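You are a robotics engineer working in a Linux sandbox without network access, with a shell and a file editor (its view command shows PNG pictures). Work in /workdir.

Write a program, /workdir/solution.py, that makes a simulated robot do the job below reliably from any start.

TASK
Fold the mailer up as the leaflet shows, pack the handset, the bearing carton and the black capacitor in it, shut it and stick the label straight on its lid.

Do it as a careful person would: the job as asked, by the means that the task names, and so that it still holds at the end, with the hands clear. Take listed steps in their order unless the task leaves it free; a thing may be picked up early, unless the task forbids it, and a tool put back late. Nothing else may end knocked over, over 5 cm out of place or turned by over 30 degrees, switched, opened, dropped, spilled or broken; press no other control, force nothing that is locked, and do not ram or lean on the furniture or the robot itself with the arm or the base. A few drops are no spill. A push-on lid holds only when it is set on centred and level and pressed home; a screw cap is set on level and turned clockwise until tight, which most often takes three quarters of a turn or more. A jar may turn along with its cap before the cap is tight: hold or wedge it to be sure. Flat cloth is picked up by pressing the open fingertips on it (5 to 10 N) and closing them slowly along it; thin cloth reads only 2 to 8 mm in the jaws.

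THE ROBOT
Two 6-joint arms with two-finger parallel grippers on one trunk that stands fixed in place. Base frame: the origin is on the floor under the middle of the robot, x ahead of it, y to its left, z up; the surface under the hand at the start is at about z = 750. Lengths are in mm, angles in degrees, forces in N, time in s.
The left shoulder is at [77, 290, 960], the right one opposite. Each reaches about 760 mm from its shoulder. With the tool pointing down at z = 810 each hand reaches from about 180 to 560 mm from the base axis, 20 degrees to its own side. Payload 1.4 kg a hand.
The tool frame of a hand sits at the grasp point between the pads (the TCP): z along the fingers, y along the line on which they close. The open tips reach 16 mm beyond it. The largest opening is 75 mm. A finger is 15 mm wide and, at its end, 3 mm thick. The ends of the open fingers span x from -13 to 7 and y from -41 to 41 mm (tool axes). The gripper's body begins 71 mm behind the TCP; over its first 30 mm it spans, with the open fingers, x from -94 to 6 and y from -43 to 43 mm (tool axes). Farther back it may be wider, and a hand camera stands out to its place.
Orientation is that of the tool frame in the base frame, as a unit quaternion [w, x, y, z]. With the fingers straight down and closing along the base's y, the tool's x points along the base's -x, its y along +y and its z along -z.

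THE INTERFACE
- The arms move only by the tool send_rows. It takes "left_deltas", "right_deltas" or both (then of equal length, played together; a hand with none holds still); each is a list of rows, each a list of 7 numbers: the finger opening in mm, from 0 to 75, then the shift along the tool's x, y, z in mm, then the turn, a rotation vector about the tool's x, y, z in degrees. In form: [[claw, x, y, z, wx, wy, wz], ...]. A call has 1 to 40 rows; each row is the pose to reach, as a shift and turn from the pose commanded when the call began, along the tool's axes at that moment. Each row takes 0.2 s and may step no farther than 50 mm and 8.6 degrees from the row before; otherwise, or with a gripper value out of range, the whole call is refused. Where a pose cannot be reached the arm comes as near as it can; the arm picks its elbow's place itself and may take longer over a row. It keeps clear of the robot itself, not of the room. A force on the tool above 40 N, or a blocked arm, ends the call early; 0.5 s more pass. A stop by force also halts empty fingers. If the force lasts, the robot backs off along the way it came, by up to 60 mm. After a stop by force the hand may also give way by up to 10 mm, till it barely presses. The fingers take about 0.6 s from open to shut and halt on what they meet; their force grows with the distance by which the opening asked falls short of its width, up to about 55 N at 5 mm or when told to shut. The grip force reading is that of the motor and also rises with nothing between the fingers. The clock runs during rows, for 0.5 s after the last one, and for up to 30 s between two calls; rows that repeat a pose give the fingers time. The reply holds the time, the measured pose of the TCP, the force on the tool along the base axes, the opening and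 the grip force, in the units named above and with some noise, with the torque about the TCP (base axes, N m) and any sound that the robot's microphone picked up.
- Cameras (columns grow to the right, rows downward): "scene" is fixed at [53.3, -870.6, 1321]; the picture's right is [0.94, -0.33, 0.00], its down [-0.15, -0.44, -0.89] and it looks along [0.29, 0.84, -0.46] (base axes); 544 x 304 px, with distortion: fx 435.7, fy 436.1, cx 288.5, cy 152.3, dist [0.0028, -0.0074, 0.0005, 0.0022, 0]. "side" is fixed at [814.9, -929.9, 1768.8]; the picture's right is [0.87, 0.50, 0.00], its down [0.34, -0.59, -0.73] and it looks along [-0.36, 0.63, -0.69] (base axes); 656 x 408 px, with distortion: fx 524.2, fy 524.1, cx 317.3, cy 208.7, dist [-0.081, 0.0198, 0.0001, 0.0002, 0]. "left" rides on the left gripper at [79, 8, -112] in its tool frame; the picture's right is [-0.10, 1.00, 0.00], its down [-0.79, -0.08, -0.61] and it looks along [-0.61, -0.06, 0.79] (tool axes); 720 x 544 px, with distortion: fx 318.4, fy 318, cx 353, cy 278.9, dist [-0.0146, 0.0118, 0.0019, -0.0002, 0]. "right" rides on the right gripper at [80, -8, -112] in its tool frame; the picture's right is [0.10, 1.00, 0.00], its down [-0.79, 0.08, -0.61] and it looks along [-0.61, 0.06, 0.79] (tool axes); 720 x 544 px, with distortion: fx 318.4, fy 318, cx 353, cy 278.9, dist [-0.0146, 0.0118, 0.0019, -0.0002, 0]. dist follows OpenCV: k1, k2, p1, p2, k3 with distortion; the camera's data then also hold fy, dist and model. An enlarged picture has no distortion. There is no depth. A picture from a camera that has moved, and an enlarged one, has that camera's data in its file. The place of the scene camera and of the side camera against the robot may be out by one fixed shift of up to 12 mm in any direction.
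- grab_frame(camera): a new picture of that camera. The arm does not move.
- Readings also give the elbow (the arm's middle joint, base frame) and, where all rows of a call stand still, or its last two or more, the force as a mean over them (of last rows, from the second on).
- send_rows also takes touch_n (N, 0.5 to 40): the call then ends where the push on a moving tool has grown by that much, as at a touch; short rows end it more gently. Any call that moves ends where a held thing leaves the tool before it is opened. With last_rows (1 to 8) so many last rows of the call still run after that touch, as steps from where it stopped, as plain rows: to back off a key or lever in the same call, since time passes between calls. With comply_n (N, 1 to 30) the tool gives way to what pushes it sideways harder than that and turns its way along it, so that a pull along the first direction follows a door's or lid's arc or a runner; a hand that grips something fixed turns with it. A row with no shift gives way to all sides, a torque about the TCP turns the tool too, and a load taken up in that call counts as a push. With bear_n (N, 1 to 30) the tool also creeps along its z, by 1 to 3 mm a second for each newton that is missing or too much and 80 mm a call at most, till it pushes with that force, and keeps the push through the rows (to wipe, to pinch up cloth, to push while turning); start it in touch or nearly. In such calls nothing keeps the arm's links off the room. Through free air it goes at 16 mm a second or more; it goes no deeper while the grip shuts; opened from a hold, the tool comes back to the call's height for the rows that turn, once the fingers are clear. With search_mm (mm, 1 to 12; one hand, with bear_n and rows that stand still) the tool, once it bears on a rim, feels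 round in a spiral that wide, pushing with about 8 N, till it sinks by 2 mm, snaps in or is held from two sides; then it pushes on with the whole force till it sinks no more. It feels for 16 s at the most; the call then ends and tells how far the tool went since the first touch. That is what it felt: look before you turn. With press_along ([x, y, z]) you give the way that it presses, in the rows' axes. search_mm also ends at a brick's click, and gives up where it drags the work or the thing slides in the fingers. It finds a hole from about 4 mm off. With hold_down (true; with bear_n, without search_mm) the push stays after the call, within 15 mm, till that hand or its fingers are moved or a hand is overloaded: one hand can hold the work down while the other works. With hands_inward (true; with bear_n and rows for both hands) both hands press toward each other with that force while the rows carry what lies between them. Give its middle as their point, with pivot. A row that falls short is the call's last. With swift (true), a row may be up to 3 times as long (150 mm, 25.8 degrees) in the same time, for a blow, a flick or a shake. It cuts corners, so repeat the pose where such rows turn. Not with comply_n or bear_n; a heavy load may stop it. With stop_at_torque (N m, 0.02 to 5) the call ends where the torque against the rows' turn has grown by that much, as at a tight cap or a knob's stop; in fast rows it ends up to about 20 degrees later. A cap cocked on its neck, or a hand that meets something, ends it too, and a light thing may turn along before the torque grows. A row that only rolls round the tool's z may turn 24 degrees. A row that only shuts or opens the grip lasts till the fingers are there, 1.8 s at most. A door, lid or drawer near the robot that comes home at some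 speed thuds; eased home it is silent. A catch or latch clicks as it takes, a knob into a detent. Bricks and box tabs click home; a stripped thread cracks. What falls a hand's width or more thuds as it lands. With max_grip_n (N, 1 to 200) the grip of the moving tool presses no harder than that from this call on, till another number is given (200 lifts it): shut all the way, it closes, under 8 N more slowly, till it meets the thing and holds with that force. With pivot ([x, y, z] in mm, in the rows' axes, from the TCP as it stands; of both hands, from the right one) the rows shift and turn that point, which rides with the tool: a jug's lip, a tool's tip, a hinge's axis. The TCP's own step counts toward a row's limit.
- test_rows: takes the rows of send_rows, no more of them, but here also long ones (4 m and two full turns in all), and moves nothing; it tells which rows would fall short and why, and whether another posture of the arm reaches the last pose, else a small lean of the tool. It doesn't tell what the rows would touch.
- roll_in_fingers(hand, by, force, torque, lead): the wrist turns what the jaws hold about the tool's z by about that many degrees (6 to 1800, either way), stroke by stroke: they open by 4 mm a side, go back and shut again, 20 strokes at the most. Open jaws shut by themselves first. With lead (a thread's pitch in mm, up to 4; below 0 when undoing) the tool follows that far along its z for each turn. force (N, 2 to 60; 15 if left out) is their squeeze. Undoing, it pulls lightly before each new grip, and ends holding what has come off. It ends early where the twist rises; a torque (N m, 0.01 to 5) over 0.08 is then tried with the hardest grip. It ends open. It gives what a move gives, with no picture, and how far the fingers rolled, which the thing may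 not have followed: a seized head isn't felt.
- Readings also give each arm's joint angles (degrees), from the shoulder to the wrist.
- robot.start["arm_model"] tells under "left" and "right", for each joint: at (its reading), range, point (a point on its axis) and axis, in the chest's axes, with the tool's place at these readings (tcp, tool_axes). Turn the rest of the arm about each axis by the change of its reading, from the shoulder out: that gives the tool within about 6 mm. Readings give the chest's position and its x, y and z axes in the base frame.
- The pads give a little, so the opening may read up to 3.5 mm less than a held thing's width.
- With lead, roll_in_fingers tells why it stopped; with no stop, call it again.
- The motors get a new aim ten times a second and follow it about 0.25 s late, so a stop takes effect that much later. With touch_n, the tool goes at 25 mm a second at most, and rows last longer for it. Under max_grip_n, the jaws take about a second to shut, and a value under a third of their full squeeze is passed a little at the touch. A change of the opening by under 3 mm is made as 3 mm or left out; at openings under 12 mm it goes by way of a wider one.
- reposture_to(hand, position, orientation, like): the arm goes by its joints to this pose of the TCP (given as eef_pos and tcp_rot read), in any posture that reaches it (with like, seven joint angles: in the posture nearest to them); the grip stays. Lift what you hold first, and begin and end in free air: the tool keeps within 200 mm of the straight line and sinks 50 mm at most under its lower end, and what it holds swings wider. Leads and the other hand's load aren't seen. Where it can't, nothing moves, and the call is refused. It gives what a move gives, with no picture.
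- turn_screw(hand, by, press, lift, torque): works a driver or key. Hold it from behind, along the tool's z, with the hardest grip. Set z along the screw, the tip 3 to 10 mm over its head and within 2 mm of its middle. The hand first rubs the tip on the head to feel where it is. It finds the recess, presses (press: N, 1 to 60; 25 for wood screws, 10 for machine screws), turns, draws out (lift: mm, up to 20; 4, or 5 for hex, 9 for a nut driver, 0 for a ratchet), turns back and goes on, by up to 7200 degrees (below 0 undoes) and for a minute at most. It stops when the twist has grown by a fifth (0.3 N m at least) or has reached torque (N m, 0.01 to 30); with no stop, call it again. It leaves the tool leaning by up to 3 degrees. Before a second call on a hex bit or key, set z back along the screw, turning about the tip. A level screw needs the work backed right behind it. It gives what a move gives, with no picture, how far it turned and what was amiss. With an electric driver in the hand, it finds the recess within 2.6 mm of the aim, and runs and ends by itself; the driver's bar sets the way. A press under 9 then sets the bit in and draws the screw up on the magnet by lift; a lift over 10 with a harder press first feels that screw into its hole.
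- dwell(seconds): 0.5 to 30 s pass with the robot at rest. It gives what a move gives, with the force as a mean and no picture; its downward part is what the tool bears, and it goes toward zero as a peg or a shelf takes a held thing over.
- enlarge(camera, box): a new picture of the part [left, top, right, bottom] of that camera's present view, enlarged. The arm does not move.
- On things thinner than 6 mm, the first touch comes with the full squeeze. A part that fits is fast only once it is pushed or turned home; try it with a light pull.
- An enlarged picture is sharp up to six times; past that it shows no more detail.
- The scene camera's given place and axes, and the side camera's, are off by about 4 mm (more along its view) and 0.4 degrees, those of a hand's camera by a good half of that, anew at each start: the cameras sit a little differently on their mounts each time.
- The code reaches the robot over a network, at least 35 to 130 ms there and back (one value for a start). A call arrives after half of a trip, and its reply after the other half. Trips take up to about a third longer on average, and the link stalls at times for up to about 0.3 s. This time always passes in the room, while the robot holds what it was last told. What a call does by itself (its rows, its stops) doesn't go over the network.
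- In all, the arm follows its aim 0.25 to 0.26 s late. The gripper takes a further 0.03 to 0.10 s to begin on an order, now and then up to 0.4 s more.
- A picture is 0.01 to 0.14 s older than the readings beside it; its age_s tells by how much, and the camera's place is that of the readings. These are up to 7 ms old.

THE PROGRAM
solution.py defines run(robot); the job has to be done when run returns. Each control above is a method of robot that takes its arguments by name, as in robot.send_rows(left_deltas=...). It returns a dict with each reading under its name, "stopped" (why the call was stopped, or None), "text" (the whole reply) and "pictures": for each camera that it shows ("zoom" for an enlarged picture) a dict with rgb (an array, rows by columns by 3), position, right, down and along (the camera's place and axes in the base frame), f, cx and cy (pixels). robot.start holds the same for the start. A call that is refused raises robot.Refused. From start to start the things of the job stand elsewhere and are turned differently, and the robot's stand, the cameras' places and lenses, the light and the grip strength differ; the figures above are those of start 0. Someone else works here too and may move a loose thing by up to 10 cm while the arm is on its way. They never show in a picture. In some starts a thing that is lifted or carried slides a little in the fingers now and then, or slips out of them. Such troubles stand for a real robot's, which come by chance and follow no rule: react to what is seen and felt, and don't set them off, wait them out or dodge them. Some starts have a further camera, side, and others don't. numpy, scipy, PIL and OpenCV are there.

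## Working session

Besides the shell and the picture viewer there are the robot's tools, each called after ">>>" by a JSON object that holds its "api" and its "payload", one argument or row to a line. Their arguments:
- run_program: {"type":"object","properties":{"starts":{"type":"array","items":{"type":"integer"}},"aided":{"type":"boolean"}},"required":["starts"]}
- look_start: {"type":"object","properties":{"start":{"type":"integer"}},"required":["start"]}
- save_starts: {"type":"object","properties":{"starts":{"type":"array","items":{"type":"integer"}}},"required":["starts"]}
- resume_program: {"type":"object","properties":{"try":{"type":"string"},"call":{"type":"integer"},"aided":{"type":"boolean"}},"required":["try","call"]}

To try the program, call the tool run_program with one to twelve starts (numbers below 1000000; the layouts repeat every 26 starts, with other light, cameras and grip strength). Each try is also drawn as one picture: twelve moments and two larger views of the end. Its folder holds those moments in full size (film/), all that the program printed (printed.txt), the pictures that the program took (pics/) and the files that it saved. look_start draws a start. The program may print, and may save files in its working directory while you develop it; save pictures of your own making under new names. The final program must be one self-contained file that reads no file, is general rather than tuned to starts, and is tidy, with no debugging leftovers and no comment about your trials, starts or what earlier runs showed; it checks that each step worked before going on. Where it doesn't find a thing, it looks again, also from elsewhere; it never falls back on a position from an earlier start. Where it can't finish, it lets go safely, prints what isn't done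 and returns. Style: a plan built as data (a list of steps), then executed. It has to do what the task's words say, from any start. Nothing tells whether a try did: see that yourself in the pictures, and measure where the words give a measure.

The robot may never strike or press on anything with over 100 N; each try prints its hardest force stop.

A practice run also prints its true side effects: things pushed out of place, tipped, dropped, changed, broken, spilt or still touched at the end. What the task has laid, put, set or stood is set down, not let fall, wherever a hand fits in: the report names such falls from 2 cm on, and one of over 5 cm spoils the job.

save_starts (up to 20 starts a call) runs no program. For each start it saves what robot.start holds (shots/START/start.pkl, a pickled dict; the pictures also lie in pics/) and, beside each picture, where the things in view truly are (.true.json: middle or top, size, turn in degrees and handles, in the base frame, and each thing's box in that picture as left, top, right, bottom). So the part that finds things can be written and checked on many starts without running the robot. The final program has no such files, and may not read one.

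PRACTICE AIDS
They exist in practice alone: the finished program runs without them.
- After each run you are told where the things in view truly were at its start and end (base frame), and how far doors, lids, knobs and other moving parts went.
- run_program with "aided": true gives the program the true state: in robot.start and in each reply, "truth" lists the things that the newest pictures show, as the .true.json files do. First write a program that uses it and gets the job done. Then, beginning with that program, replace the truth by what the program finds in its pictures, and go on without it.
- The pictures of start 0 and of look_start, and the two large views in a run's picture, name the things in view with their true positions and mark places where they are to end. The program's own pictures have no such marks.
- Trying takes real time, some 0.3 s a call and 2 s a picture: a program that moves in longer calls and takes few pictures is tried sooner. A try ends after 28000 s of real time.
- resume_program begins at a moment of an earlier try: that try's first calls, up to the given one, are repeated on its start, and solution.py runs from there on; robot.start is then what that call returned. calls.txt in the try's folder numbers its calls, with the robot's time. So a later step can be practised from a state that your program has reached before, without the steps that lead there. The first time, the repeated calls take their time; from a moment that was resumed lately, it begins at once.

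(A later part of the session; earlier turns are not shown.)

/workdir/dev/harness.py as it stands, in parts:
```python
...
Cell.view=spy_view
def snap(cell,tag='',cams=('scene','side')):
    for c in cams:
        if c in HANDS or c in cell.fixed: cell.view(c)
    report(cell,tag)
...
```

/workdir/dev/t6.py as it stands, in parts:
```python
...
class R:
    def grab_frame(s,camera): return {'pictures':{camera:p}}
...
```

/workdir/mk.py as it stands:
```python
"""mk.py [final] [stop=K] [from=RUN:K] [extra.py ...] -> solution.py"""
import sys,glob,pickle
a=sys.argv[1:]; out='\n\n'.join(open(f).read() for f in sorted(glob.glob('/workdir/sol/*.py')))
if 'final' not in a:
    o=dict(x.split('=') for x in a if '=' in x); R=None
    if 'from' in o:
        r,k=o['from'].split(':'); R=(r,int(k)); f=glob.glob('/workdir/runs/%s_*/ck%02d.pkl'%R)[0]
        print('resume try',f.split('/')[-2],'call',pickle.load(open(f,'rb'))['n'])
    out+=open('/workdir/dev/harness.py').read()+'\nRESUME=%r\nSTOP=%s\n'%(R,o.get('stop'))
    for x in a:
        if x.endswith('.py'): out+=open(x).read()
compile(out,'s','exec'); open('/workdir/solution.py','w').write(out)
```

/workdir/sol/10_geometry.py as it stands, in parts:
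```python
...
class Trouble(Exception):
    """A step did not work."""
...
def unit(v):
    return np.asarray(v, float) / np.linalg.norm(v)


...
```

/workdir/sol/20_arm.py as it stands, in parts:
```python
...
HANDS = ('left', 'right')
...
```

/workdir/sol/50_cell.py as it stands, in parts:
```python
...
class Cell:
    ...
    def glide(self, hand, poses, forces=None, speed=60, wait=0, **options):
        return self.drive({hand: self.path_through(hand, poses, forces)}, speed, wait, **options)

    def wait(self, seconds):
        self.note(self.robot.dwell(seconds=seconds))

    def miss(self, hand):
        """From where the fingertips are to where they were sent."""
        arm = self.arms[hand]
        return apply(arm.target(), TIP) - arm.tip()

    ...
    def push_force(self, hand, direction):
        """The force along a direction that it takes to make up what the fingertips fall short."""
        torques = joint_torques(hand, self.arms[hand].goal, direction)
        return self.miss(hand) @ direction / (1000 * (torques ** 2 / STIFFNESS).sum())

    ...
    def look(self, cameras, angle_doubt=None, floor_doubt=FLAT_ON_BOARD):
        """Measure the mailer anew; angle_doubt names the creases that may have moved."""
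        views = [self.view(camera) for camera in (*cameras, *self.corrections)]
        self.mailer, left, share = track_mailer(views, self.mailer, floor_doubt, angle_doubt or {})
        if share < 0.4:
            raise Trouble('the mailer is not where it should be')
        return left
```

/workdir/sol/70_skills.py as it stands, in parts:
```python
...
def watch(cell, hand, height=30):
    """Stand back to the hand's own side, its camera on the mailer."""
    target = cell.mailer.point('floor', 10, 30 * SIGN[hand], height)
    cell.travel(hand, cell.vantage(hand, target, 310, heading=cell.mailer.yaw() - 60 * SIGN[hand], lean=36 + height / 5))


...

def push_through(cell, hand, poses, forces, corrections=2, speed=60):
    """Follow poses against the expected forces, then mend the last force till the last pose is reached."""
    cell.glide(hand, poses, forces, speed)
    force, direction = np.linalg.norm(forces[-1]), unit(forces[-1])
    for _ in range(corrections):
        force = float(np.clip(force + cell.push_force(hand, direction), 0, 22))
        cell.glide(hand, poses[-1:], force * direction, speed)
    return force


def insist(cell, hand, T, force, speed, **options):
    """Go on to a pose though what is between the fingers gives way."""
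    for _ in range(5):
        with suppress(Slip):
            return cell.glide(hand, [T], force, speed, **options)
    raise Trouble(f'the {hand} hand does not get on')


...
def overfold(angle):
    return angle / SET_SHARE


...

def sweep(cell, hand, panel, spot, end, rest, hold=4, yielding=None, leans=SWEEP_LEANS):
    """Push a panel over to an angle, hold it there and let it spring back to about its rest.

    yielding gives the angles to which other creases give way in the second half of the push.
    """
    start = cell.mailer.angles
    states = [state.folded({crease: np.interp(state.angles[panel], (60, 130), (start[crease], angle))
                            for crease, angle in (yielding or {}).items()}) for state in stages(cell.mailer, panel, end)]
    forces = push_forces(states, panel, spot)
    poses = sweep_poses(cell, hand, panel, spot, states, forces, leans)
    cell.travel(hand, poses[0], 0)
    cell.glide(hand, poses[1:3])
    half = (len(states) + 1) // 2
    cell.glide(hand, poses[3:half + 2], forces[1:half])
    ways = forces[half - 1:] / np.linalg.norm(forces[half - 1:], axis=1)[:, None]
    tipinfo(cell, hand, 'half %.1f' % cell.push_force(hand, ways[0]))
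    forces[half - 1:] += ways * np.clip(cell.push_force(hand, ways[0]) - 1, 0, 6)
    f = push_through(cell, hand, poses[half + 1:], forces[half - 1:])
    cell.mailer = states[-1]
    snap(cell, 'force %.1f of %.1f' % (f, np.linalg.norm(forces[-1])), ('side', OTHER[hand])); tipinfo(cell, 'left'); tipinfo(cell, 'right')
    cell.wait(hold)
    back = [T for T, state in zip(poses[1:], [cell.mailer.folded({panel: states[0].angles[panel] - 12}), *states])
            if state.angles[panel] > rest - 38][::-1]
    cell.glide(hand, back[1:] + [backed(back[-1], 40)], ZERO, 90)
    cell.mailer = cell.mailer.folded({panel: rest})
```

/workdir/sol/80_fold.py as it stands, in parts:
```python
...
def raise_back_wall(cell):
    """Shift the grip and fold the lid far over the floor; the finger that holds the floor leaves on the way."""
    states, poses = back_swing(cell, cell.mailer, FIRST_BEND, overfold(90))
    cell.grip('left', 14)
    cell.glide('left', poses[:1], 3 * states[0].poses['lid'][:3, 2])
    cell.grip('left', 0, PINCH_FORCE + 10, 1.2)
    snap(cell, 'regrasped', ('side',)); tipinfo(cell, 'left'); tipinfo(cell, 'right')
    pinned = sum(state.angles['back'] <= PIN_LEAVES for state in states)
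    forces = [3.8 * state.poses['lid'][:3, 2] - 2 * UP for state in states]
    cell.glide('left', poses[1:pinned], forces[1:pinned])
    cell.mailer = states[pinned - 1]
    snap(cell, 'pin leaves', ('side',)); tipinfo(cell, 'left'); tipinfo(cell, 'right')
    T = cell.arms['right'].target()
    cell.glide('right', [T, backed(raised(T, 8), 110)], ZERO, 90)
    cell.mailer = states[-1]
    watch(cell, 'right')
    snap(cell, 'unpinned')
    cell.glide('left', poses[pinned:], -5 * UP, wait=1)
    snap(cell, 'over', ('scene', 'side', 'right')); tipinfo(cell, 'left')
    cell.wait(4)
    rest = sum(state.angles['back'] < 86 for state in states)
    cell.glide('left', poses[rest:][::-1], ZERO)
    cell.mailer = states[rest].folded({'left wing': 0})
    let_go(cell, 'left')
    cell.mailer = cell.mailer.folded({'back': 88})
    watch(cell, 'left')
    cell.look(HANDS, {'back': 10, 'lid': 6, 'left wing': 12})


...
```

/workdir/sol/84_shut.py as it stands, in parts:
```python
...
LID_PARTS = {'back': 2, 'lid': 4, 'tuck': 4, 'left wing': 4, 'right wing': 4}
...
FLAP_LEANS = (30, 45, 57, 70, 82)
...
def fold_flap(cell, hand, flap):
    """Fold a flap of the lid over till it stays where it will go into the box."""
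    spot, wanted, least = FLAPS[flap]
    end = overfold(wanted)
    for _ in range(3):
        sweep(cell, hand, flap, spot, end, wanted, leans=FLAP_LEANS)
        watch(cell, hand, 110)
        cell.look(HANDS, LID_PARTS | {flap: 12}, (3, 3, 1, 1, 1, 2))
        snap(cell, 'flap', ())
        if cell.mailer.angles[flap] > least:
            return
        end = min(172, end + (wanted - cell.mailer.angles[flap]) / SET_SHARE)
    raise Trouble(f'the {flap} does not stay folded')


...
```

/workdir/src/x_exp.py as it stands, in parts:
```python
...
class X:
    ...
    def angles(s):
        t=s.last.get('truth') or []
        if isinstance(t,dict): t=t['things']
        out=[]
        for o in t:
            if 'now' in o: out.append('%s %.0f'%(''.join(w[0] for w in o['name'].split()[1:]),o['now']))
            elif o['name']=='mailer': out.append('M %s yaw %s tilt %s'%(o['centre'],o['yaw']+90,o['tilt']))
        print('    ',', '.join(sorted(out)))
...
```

View /workdir/dev/m.png

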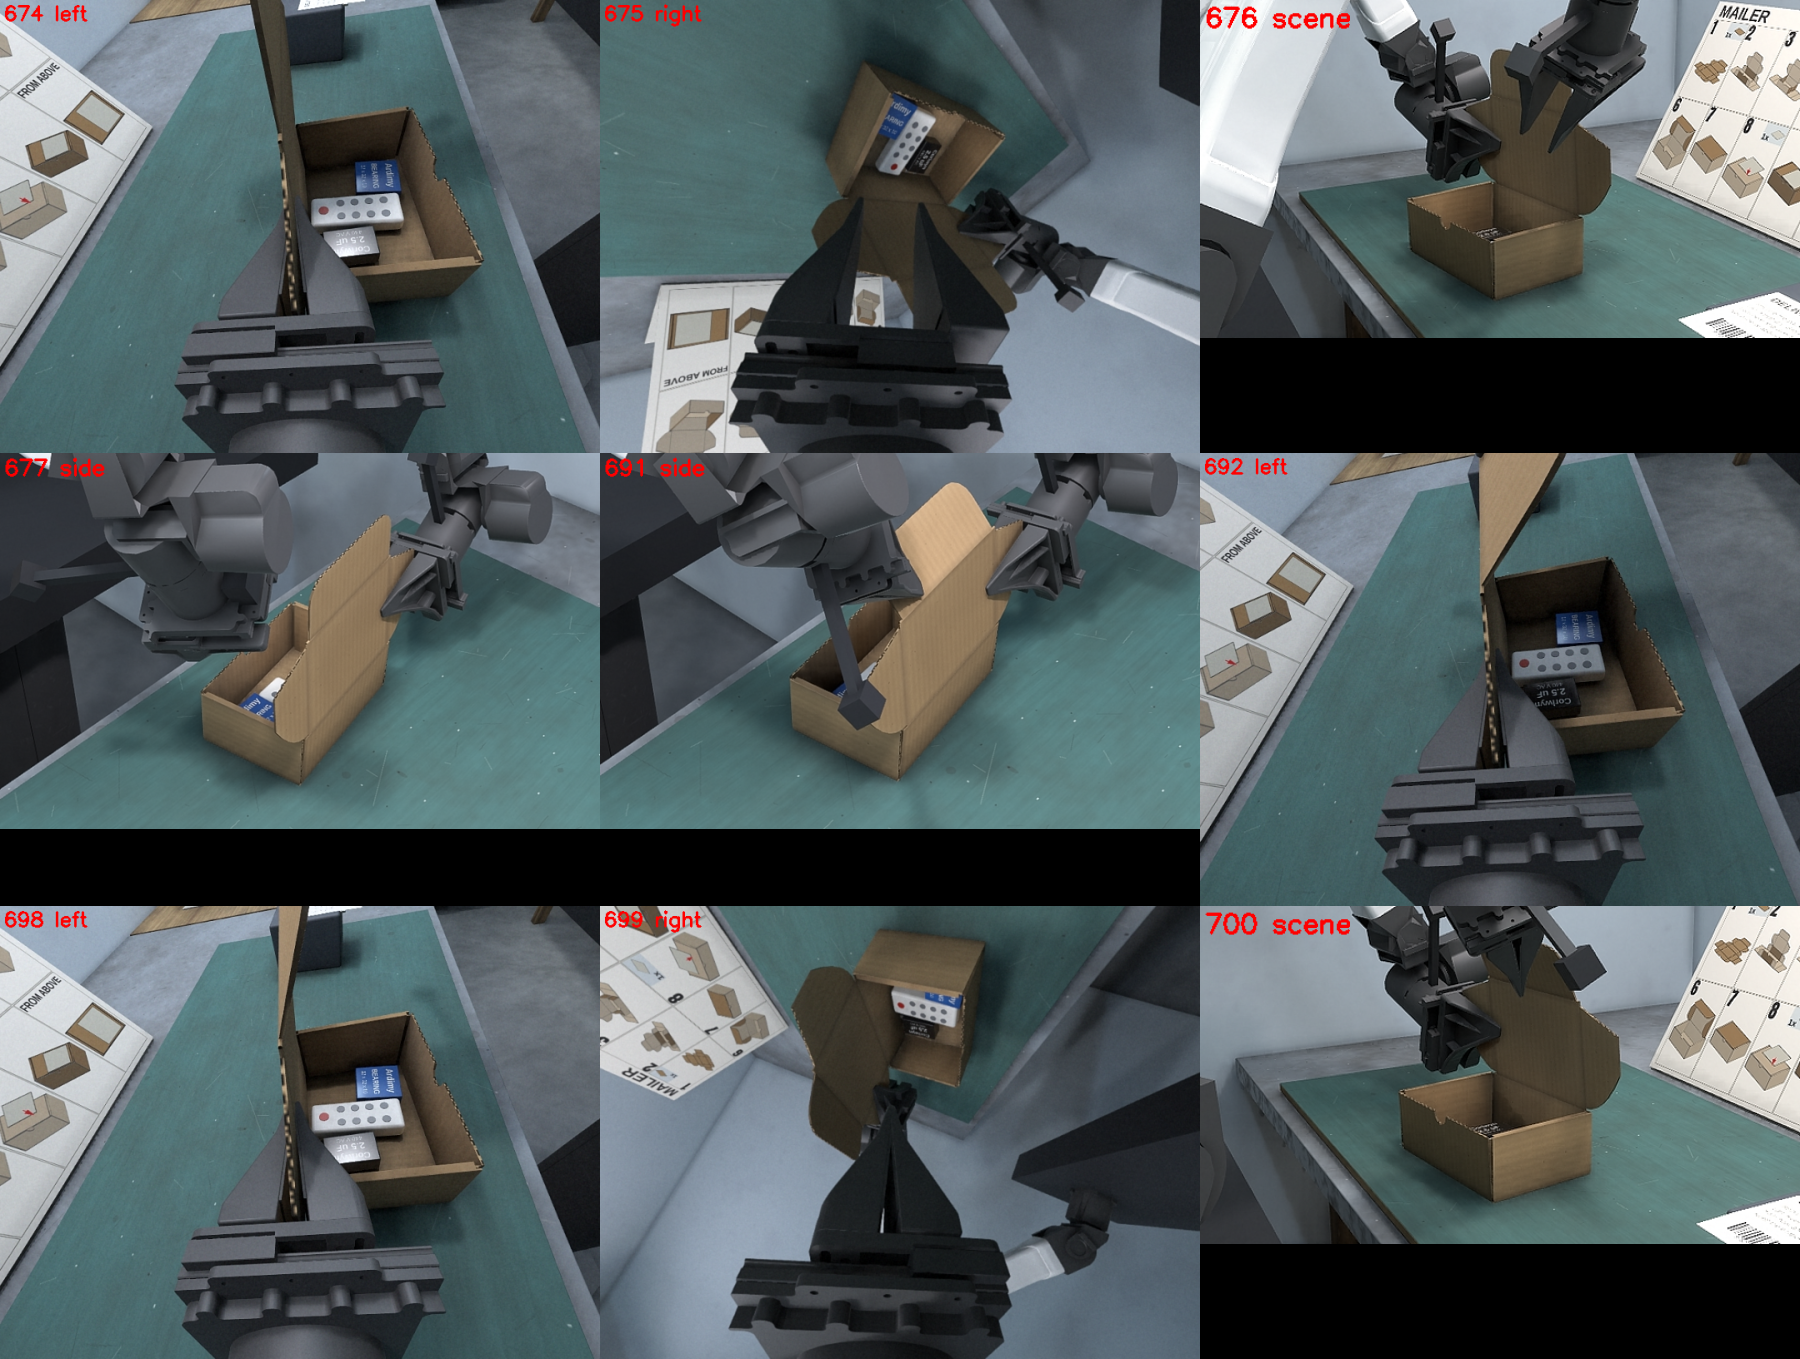

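```bash
cd /workdir && python3 - <<'E'
s=open('sol/70_skills.py').read()
a=s.index('def push_through'); b=s.index('def insist')
s=s[:a]+'''def push_through(cell, hand, poses, forces, speed=60):
    """Follow poses against the expected forces; what the fingertips fall short of one adds to the push."""
    extra = 0.0
    for k, (T, force) in enumerate(zip(poses, forces)):
        way, last = unit(force), k == len(poses) - 1
        for _ in range(2 + last):
            cell.glide(hand, [T], force + extra * way, speed)
            extra = np.clip(extra + 0.9 * cell.push_force(hand, way), -np.linalg.norm(force), 10)
            print('      push %.1f %+.1f' % (np.linalg.norm(force), extra), cell.miss(hand), end='')
            if abs(cell.miss(hand) @ way) < (2 if last else 6):
                break
    print()


'''+s[b:]
a=s.index('    half = (len(states) + 1) // 2'); b=s.index('    cell.wait(hold)')
s=s[:a]+'''    push_through(cell, hand, poses[3:], forces[1:])
    cell.mailer = states[-1]
    snap(cell, 'pushed', ())
'''+s[b:]
s=s.replace("    cell.wait(hold)\n","    cell.wait(4)\n").replace("end, rest, hold=4, yielding","end, rest, yielding")
open('sol/70_skills.py','w').write(s)
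s=open('sol/84_shut.py').read()
a=s.index('    end = overfold(wanted)'); b=s.index("    raise Trouble(f'the {flap} does not stay")
s=s[:a]+'''    for more in (0, 6, 12):
        sweep(cell, hand, flap, spot, overfold(wanted) + more, wanted, leans=FLAP_LEANS)
        watch(cell, hand, 110)
        cell.look(HANDS, LID_PARTS | {flap: 15}, (3, 3, 1, 1, 1, 2))
        if cell.mailer.angles[flap] > least:
            return
'''+s[b:]
s=s.replace("94, 86)","92, 85)")
open('sol/84_shut.py','w').write(s)
s=open('dev/harness.py').read()
s=s.replace("def snap(cell,tag='',cams=('scene','side')):\n","def snap(cell,tag='',cams=('scene','side')):\n    if not cams: cell.robot.grab_frame(camera='scene')\n")
open('dev/harness.py','w').write(s)
E
python3 mk.py from=067:29 stop=35
```

```text
resume try 067_start4 call 677
```

>>> {"api": "resume_program", "payload": {
  "try": "067_start4",
  "call": 677,
  "aided": true
}}

```text
start 4: the program ran to its end; ended at 787 s after 143 calls; force stops 0; side effects: none; picture: runs/068_start4/film.png
truly, at the start (base frame, mm): mailer middle [437.0, 10.0, 763.0], turned -90.0 degrees; handset middle [420.0, 396.0, 770.0], turned -44.0 degrees; mailer inside top [441.0, 10.0, 764.0], turned -90.0 degrees; bearing carton middle [320.0, 214.0, 770.0], turned 106.0 degrees; black capacitor middle [486.0, 304.0, 771.0], turned -36.0 degrees; label middle [477.0, -310.0, 837.0], turned -90.0 degrees; mailer right front ear middle [352.0, -98.0, 763.0], turned to -0.0 degrees (shut 90.0, open 0.0); mailer front wall middle [350.0, 10.0, 763.0], turned to 0.0 degrees (shut 90.0, open 0.0); mailer left front ear middle [352.0, 118.0, 763.0], turned to -0.0 degrees (shut 90.0, open 0.0); mailer left inner wall middle [437.0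, 193.0, 763.0], turned to -0.0 degrees (shut 90.0, open 0.0); mailer left wall top middle [437.0, 160.0, 763.0], turned to -0.0 degrees (shut 90.0, open 0.0); mailer left outer wall middle [437.0, 127.0, 763.0], turned to 0.0 degrees (shut 90.0, open 0.0); mailer right outer wall middle [437.0, -107.0, 763.0], turned to 0.0 degrees (shut 90.0, open 0.0); mailer right wall top middle [437.0, -140.0, 763.0], turned to -0.0 degrees (shut 90.0, open 0.0); mailer right inner wall middle [437.0, -173.0, 763.0], turned to -0.0 degrees (shut 90.0, open 0.0); mailer left back ear middle [522.0, 118.0, 763.0], turned to 0.0 degrees (shut 90.0, open 0.0)
truly, at the end (base frame, mm): mailer middle [429.0, 79.0, 763.0], turned -81.0 degrees; handset middle [437.0, 79.0, 772.0], turned -85.0 degrees; mailer inside top [433.0, 80.0, 764.0], turned -81.0 degrees; bearing carton middle [414.0, 35.0, 772.0], turned 92.0 degrees; black capacitor middle [445.0, 118.0, 773.0], turned 10.0 degrees; label middle [477.0, -310.0, 837.0], turned -90.0 degrees; mailer right lid wing middle [474.0, 7.0, 881.0], turned to 88.3 degrees (shut 90.0, open 0.0); mailer left lid wing middle [450.0, 160.0, 881.0], turned to 91.7 degrees (shut 90.0, open 0.0); mailer right wall top middle [442.0, -3.0, 825.0], turned to 87.7 degrees (shut 90.0, open 0.0); mailer tuck flap middle [459.0, 84.0, 947.0], turned to 62.8 degrees (shut 90.0, open 0.0); mailer left wall top middle [417.0, 162.0, 825.0], turned to 81.9 degrees (shut 90.0, open 0.0); mailer right front ear middle [410.0, -8.0, 794.0], turned to 89.5 degrees (shut 90.0, open 0.0); mailer right outer wall middle [443.0, -6.0, 794.0], turned to 89.6 degrees (shut 90.0, open 0.0); mailer right inner wall middle [442.0, -1.0, 795.0], turned to 91.6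 degrees (shut 90.0, open 0.0); mailer left front ear middle [384.0, 157.0, 794.0], turned to 89.5 degrees (shut 90.0, open 0.0); mailer right back ear middle [474.0, 2.0, 793.0], turned to 89.5 degrees (shut 90.0, open 0.0)
truly, parts that move: mailer right front ear turns from 90 (shut) to 0 (open) degrees: -0 at the start, -0 to 89.5 on the way, 89.5 at the end; mailer front wall turns from 90 (shut) to 0 (open) degrees: 0 at the start, 0 to 87.2 on the way, 87.2 at the end; mailer left front ear turns from 90 (shut) to 0 (open) degrees: -0 at the start, -0 to 89.5 on the way, 89.5 at the end; mailer left inner wall turns from 90 (shut) to 0 (open) degrees: -0 at the start, -0 to 97.4 on the way, 97.4 at the end; mailer left wall top turns from 90 (shut) to 0 (open) degrees: -0 at the start, -0 to 81.9 on the way, 81.9 at the end; mailer left outer wall turns from 90 (shut) to 0 (open) degrees: 0 at the start, 0 to 89.6 on the way, 89.6 at the end; mailer right outer wall turns from 90 (shut) to 0 (open) degrees: 0 at the start, 0 to 89.6 on the way, 89.6 at the end; mailer right wall top turns from 90 (shut) to 0 (open) degrees: -0 at the start, -0 to 87.8 on the way, 87.7 at the end
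ush 1.4 +0.2 [-2.6  0.1  4.4]      push 2.1 +0.5 [-4.1 -0.2  3.1]      push 2.1 +1.5 [-9.1 -0.9 -1.2]      push 2.1 +2.2 [-7.3 -0.6  0.7]      push 2.5 +3.4 [-14.1  -1.9  -3.4]      push 2.5 +4.3 [-12.6  -1.8  -1.7]      push 3.1 +1.4 [ 2.9  5.1 17.2]      push 3.1 -1.5 [ 5.   6.5 17.6]      push 3.7 -2.6 [-0.3  1.6  5.9]      push 3.7 -3.6 [0.3 0.8 5.3]      push 3.7 -3.7 [ 0.8 -0.7  3.6]
   [705 t684 pushed] M [424.5  77.7 762.3] yaw 9.2 (true [422.8  77.  763. ] 9 tilt 0) front 86/? back 88/88 lid 6/6 tuck 102/108
   [714 t693 real 158 cpu 3] M [422.9  76.5 761.3] yaw 8.9 (true [422.8  77.  763. ] 9 tilt 0) front 86/87 back 88/88 lid 7/6 tuck 62/63
== 30 fold the right wing in (call 714)
      push 1.4 +0.1 [-0.9 -1.1  2.9]      push 1.8 -0.5 [ 2.7 -1.9  4. ]      push 1.8 -0.4 [0.5 0.7 2.4]      push 2.4 -0.8 [ 2.5 -0.8  1.5]      push 3.0 -1.2 [ 1.9 -1.1  1.6]      push 3.5 -1.6 [ 0.6 -0.9  0.9]      push 4.1 -1.8 [-0.6  0.1  0.7]      push 4.7 -2.3 [-2.9  2.1 -0.6]
   [736 t711 pushed] M [422.9  76.5 761.3] yaw 8.9 (true [423.8  77.  763. ] 9 tilt 0) front 86/? back 88/? lid 7/5 tuck 62/63 RW 156/152
   [745 t721 real 143 cpu 3] M [423.2  76.4 761.1] yaw 9.1 (true [423.8  77.  763. ] 9 tilt 0) front 86/? back 89/88 lid 5/5 tuck 62/63 RW 90/88
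== 31 let go of the lid (call 745)
   [757 t730 real 25 cpu 1] M [422.3  75.3 761.3] yaw 9.1 (true [422.8  77.  763. ] 9 tilt 0) front 86/? back 90/? tuck 62/63 RW 89/88
== 32 hold the lid (call 757)
   [773 t745 real 35 cpu 1] M [421.4  75.9 761.3] yaw 9.0 (true [422.8  77.  763. ] 9 tilt 0) front 86/? back 89/89 lid 2/3 tuck 64/64 RW 88/88
== 33 fold the left wing in (call 773)
      push 1.4 +0.5 [-1.8 -0.4  2.4]      push 1.8 +0.6 [-2.1  1.3  2.4]      push 1.8 +0.5 [-1.3  0.9  0.8]      push 2.4 -0.6 [0.  3.1 0.1]      push 3.0 -1.9 [-1.2  2.4 -2. ]      push 3.6 -2.5 [-1.6  0.3 -0.8]      push 4.1 -2.5 [-0.9 -1.3  1.7]      push 4.7 -3.4 [-3.  -2.9 -0.2]      push 4.7 -4.5 [-3.5 -2.4 -0.1]      push 4.7 -4.7 [-3.4 -1.3 -0. ]
   [799 t767 pushed] M [421.4  75.9 761.3] yaw 9.0 (true [423.8  77.  763. ] 9 tilt 0) front 86/87 back 89/89 lid 2/3 tuck 64/64 LW 156/156 RW 88/88
   [808 t777 real 147 cpu 4] M [422.1  76.7 760.9] yaw 8.9 (true [423.8  77.  763. ] 9 tilt 0) front 86/? back 89/89 lid 3/3 tuck 63/64 LW 91/92 RW 89/88
== 34 let go of the lid (call 808)
   [820 t786 real 22 cpu 1] M [422.8  75.8 760.9] yaw 8.8 (true [422.8  77.  763. ] 9 tilt 0) front 86/? back 89/? lid 3/? tuck 61/63 LW 93/92 RW 89/88
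```

```bash
cd /workdir && ls && wc -l sol/*.py dev/*.py && cat sol/84_shut.py && cat sol/90_plan.py
```

```text
build.py
dev
exp
mk.py
pics
runs
shots
sol
sol_bak_ctx7
solution.py
src
start0
   149 sol/10_geometry.py
   197 sol/20_arm.py
   117 sol/30_mailer.py
   326 sol/40_vision.py
   337 sol/50_cell.py
   130 sol/60_survey.py
   224 sol/70_skills.py
   450 sol/80_fold.py
    66 sol/82_pack.py
   122 sol/84_shut.py
   139 sol/86_label.py
    44 sol/90_plan.py
    18 dev/arm0.py
    19 dev/col.py
    91 dev/dry.py
    13 dev/dry2.py
    31 dev/ff.py
    15 dev/geo.py
    85 dev/harness.py
    20 dev/kin1.py
    34 dev/kin2.py
    24 dev/kin3.py
     7 dev/lg.py
    36 dev/lib.py
    14 dev/mont.py
    53 dev/pnp.py
    25 dev/probe.py
    35 dev/probe2.py
    23 dev/probe3.py
    11 dev/probe4.py
    10 dev/probe5.py
    22 dev/rect.py
     7 dev/shots.py
    27 dev/stiff.py
    13 dev/summ.py
     5 dev/t1.py
    20 dev/t2.py
     5 dev/t3.py
     6 dev/t4.py
    27 dev/t5.py
    13 dev/t6.py
     5 dev/t7.py
    18 dev/t8.py
    10 dev/tips.py
    12 dev/v.py
     9 dev/z.py
     6 dev/zz.py
  3070 total
# ---------------------------------------------------------------------------- shutting the lid

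LID_PARTS = {'back': 2, 'lid': 4, 'tuck': 4, 'left wing': 4, 'right wing': 4}
FLAPS = {'tuck': ((273, -38), 60, 48), 'left wing': ((180, 118), 92, 85), 'right wing': ((180, -118), 92, 85)}
FLAP_LEANS = (30, 45, 57, 70, 82)


def look_at_box(cell):
    for hand in HANDS:
        watch(cell, hand)
    cell.look(HANDS, {'front': 2} | LID_PARTS, (12, 12, 0.3, 0.2, 0.2, 6))


def hold_lid(cell, hand, panel):
    """Steady the upright lid, through its flat wing or by its folded tuck, and press the box onto the board."""
    s = SIGN[hand]
    if panel == 'tuck':
        bends = cell.mailer.angles['tuck'] - np.array([0, 8, 16])
        grip = pinch_poses(cell, hand, 'tuck', (253, 15 * s), [cell.mailer], 180 + s * np.arange(0, 51, 10), list(bends), opening=30)[1]
    else:
        bends = [95 - cell.mailer.angles['back']]
        grip = pinch_poses(cell, hand, 'lid', (180, 74 * s), [cell.mailer], -s * np.arange(90, 131, 10), bends, opening=40,
                           through=(panel,))[1]
        cell.mailer = cell.mailer.folded({'lid': bends[0]})
    pinch(cell, hand, grip, 36)
    cell.grip(hand, 0, 45)
    cell.glide(hand, [grip], -9 * UP)
    cell.look(HANDS, LID_PARTS, (3, 3, 1, 1, 1, 2))


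def fold_flap(cell, hand, flap):
    """Fold a flap of the lid over till it stays where it will go into the box."""
    spot, wanted, least = FLAPS[flap]
    for more in (0, 6, 12):
        sweep(cell, hand, flap, spot, overfold(wanted) + more, wanted, leans=FLAP_LEANS)
        watch(cell, hand, 110)
        cell.look(HANDS, LID_PARTS | {flap: 15}, (3, 3, 1, 1, 1, 2))
        if cell.mailer.angles[flap] > least:
            return
    raise Trouble(f'the {flap} does not stay folded')


def release_lid(cell, hand):
    cell.glide(hand, [cell.arms[hand].target()], ZERO)
    let_go(cell, hand, 30, 85)
    watch(cell, hand, 110)
    cell.look(HANDS, LID_PARTS)


# lid, tuck (None: as it rests), pitch of the hand, opening (None: so that the front finger guides the tuck)
LOWERING = ((0, None, 0, 75), (16, None, 2, 75), (32, None, 8, 75), (48, None, 20, 72))
TUCKING = ((50, 113, 26, None), (57, 113, 26, None), (64, 111, 26, None), (68, 107, 26, None))
SHUTTING = ((70, 99, 24, 58), (80, 94, 14, 58), (90, 90, 6, 58))


def astride(cell, hand, steps, already=False):
    """The states, poses, openings and forces of jaws that have one fingertip on the lid and one before its tuck."""
    box, s = cell.mailer, SIGN[hand]
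    states = [box.folded({'lid': lid, 'back': 90, 'tuck': tuck or box.angles['tuck']}) for lid, tuck, _, _ in steps]
    rears = [state.point('lid', 201, 0, -CARD / 2) for state in states]
    ways = [box.floor[:3, :3] @ ry(-pitch) @ (-1, 0, 0) for _, _, pitch, _ in steps]
    normals = [state.poses['tuck'][:3, 2] for state in states]
    openings = [step[3] or (state.point('tuck', 240, 0, -CARD / 2) - rear) @ normal / (way @ normal)
                for step, state, rear, way, normal in zip(steps, states, rears, ways, normals)]

    def place(option, k):
        R = box.floor[:3, :3] @ ry(-steps[k][2]) @ rx(-s * option[0]) @ rz(option[1]) @ DOWN
        return pose(ways[k] * openings[k] / 2) @ at(rears[k], R, (-1, 0, 16))

    options = list(product(range(0, 46, 5), (90, -90)))
    scenes = [cell.obstacles(hand, state, ('lid', 'tuck')) for state in states]
    penalties = [gap(cell.arms[hand].target(), place(option, 0))[1] ** 2 if already else abs(option[0] - 30) / 2 for option in options]
    poses = cell.choose(hand, options, place, scenes, openings, penalties=np.array(penalties))
    forces = [state.poses['lid'][:3, 2] * crease_moment('lid', state.angles['lid'], 0) / 83 for state in states]
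    return states, poses, openings, forces


def plan_lowering(cell):
    """Which hand lowers the lid and how, and the poses of the other one, which keeps the box from sliding along."""
    for hand in sorted(HANDS, key=lambda hand: -SIGN[hand] * (cell.mailer.floor[1, 3] + 20)):
        with suppress(Trouble):
            plan = [part[:len(LOWERING)] for part in astride(cell, hand, LOWERING + TUCKING + SHUTTING)]
            return hand, plan, sweep_poses(cell, OTHER[hand], 'front', (-94, -8 * SIGN[hand]), plan[0][-1:], [ZERO], (45, 57, 70),
                                           beside=swept_by(cell, hand, plan[1], 75))
    raise Trouble('the hands have no room to lower the lid')


def lower_lid(cell):
    hand, (states, poses, _, forces), stop = plan_lowering(cell)
    other = OTHER[hand]
    cell.travel(other, stop[0], 0)
    cell.glide(other, stop[1:])
    cell.settle(other)
    before = pose(cell.mailer.point('lid', 228, 0, -8) - states[0].point('lid', 228, 0)) @ poses[0]
    cell.travel(hand, backed(before, 45), 75)
    cell.glide(hand, [before])
    cell.settle(hand, 2, 1)
    cell.drive({hand: cell.path_through(hand, poses, forces),
                other: cell.path_through(other, stop[-1:], 1.5 * cell.mailer.floor[:3, 0])}, 50)
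    cell.mailer = states[-1]
    snap(cell, 'lowered', ('side',)); tipinfo(cell, hand); tipinfo(cell, other)
    cell.glide(other, stop[1::-1], ZERO)
    watch(cell, other, 70)
    cell.look(HANDS, LID_PARTS | {'lid': 8})


def shut_lid(cell):
    """Lower the lid with one finger while the other steers the tuck in behind the front wall."""
    hand = min(HANDS, key=lambda hand: np.linalg.norm(cell.arms[hand].tip() - cell.mailer.point('lid', 228, 0)))
    other = OTHER[hand]
    states, poses, openings, forces = astride(cell, hand, TUCKING + SHUTTING, True)
    for k, state in enumerate(states):
        insist(cell, hand, poses[k], forces[k], 40, opening=openings[k])
        cell.mailer = state
        snap(cell, 'shut %d' % k, (other,)); tipinfo(cell, hand)
    for force in (6, 12, 20):
        cell.glide(hand, poses[-1:], -force * UP, 30, wait=0.6)
        snap(cell, 'press %d' % force, (other,)); tipinfo(cell, hand)
    lift_off(cell, hand, 60)
    cell.wait(2)
    watch(cell, hand)
    snap(cell, 'end', HANDS)
# ---------------------------------------------------------------------------- the plan

PLAN = [
    ('find the blank', find_mailer),
    ('calibrate the arms', calibrate_arms),
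    ('find the items and the label', survey),
    ('slide the blank to the edge', slide_to_edge),
    ('tip the blank', tip_blank),
    ('take the wing', take_wing),
    ('bend the front wall', bend_front_wall),
    ('carry the blank', carry_blank),
    ('bend the back wall', bend_back_wall),
    ('raise the back wall', raise_back_wall),
    ('raise the front wall', raise_front_wall),
    ('hold the box', hold_box, 'right'),
    ('fold the left back ear in', fold_ear, 'left', 'back'),
    ('fold the left front ear in', fold_ear, 'left', 'front'),
    ('square the back wall', square_back_wall, 'left'),
    ('roll the left wall in', roll_side, 'left'),
    ('let go of the box', release_box, 'right'),
    ('hold the box', hold_box, 'left'),
    ('shift the box', shift_box),
    ('fold the right back ear in', fold_ear, 'right', 'back'),
    ('fold the right front ear in', fold_ear, 'right', 'front'),
    ('roll the right wall in', roll_side, 'right'),
    ('let go of the box', release_box, 'left'),
    ('clear the way', park, 'right'),
    *((f'pack the {name}', pack, name) for name in PLACES),
    ('look at the box', look_at_box),
    ('hold the lid', hold_lid, 'left', 'left wing'),
    ('fold the tuck in', fold_flap, 'right', 'tuck'),
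    ('fold the right wing in', fold_flap, 'right', 'right wing'),
    ('let go of the lid', release_lid, 'left'),
    ('hold the lid', hold_lid, 'right', 'tuck'),
    ('fold the left wing in', fold_flap, 'left', 'left wing'),
    ('let go of the lid', release_lid, 'right'),
    ('lower the lid', lower_lid),
    ('shut the lid', shut_lid),
    ('x', None),
    ('peel the label', peel_label),
    ('lay the label', lay_label),
    ('stick the label on', stick_label),
    ('smooth the label', smooth_label),
]
```

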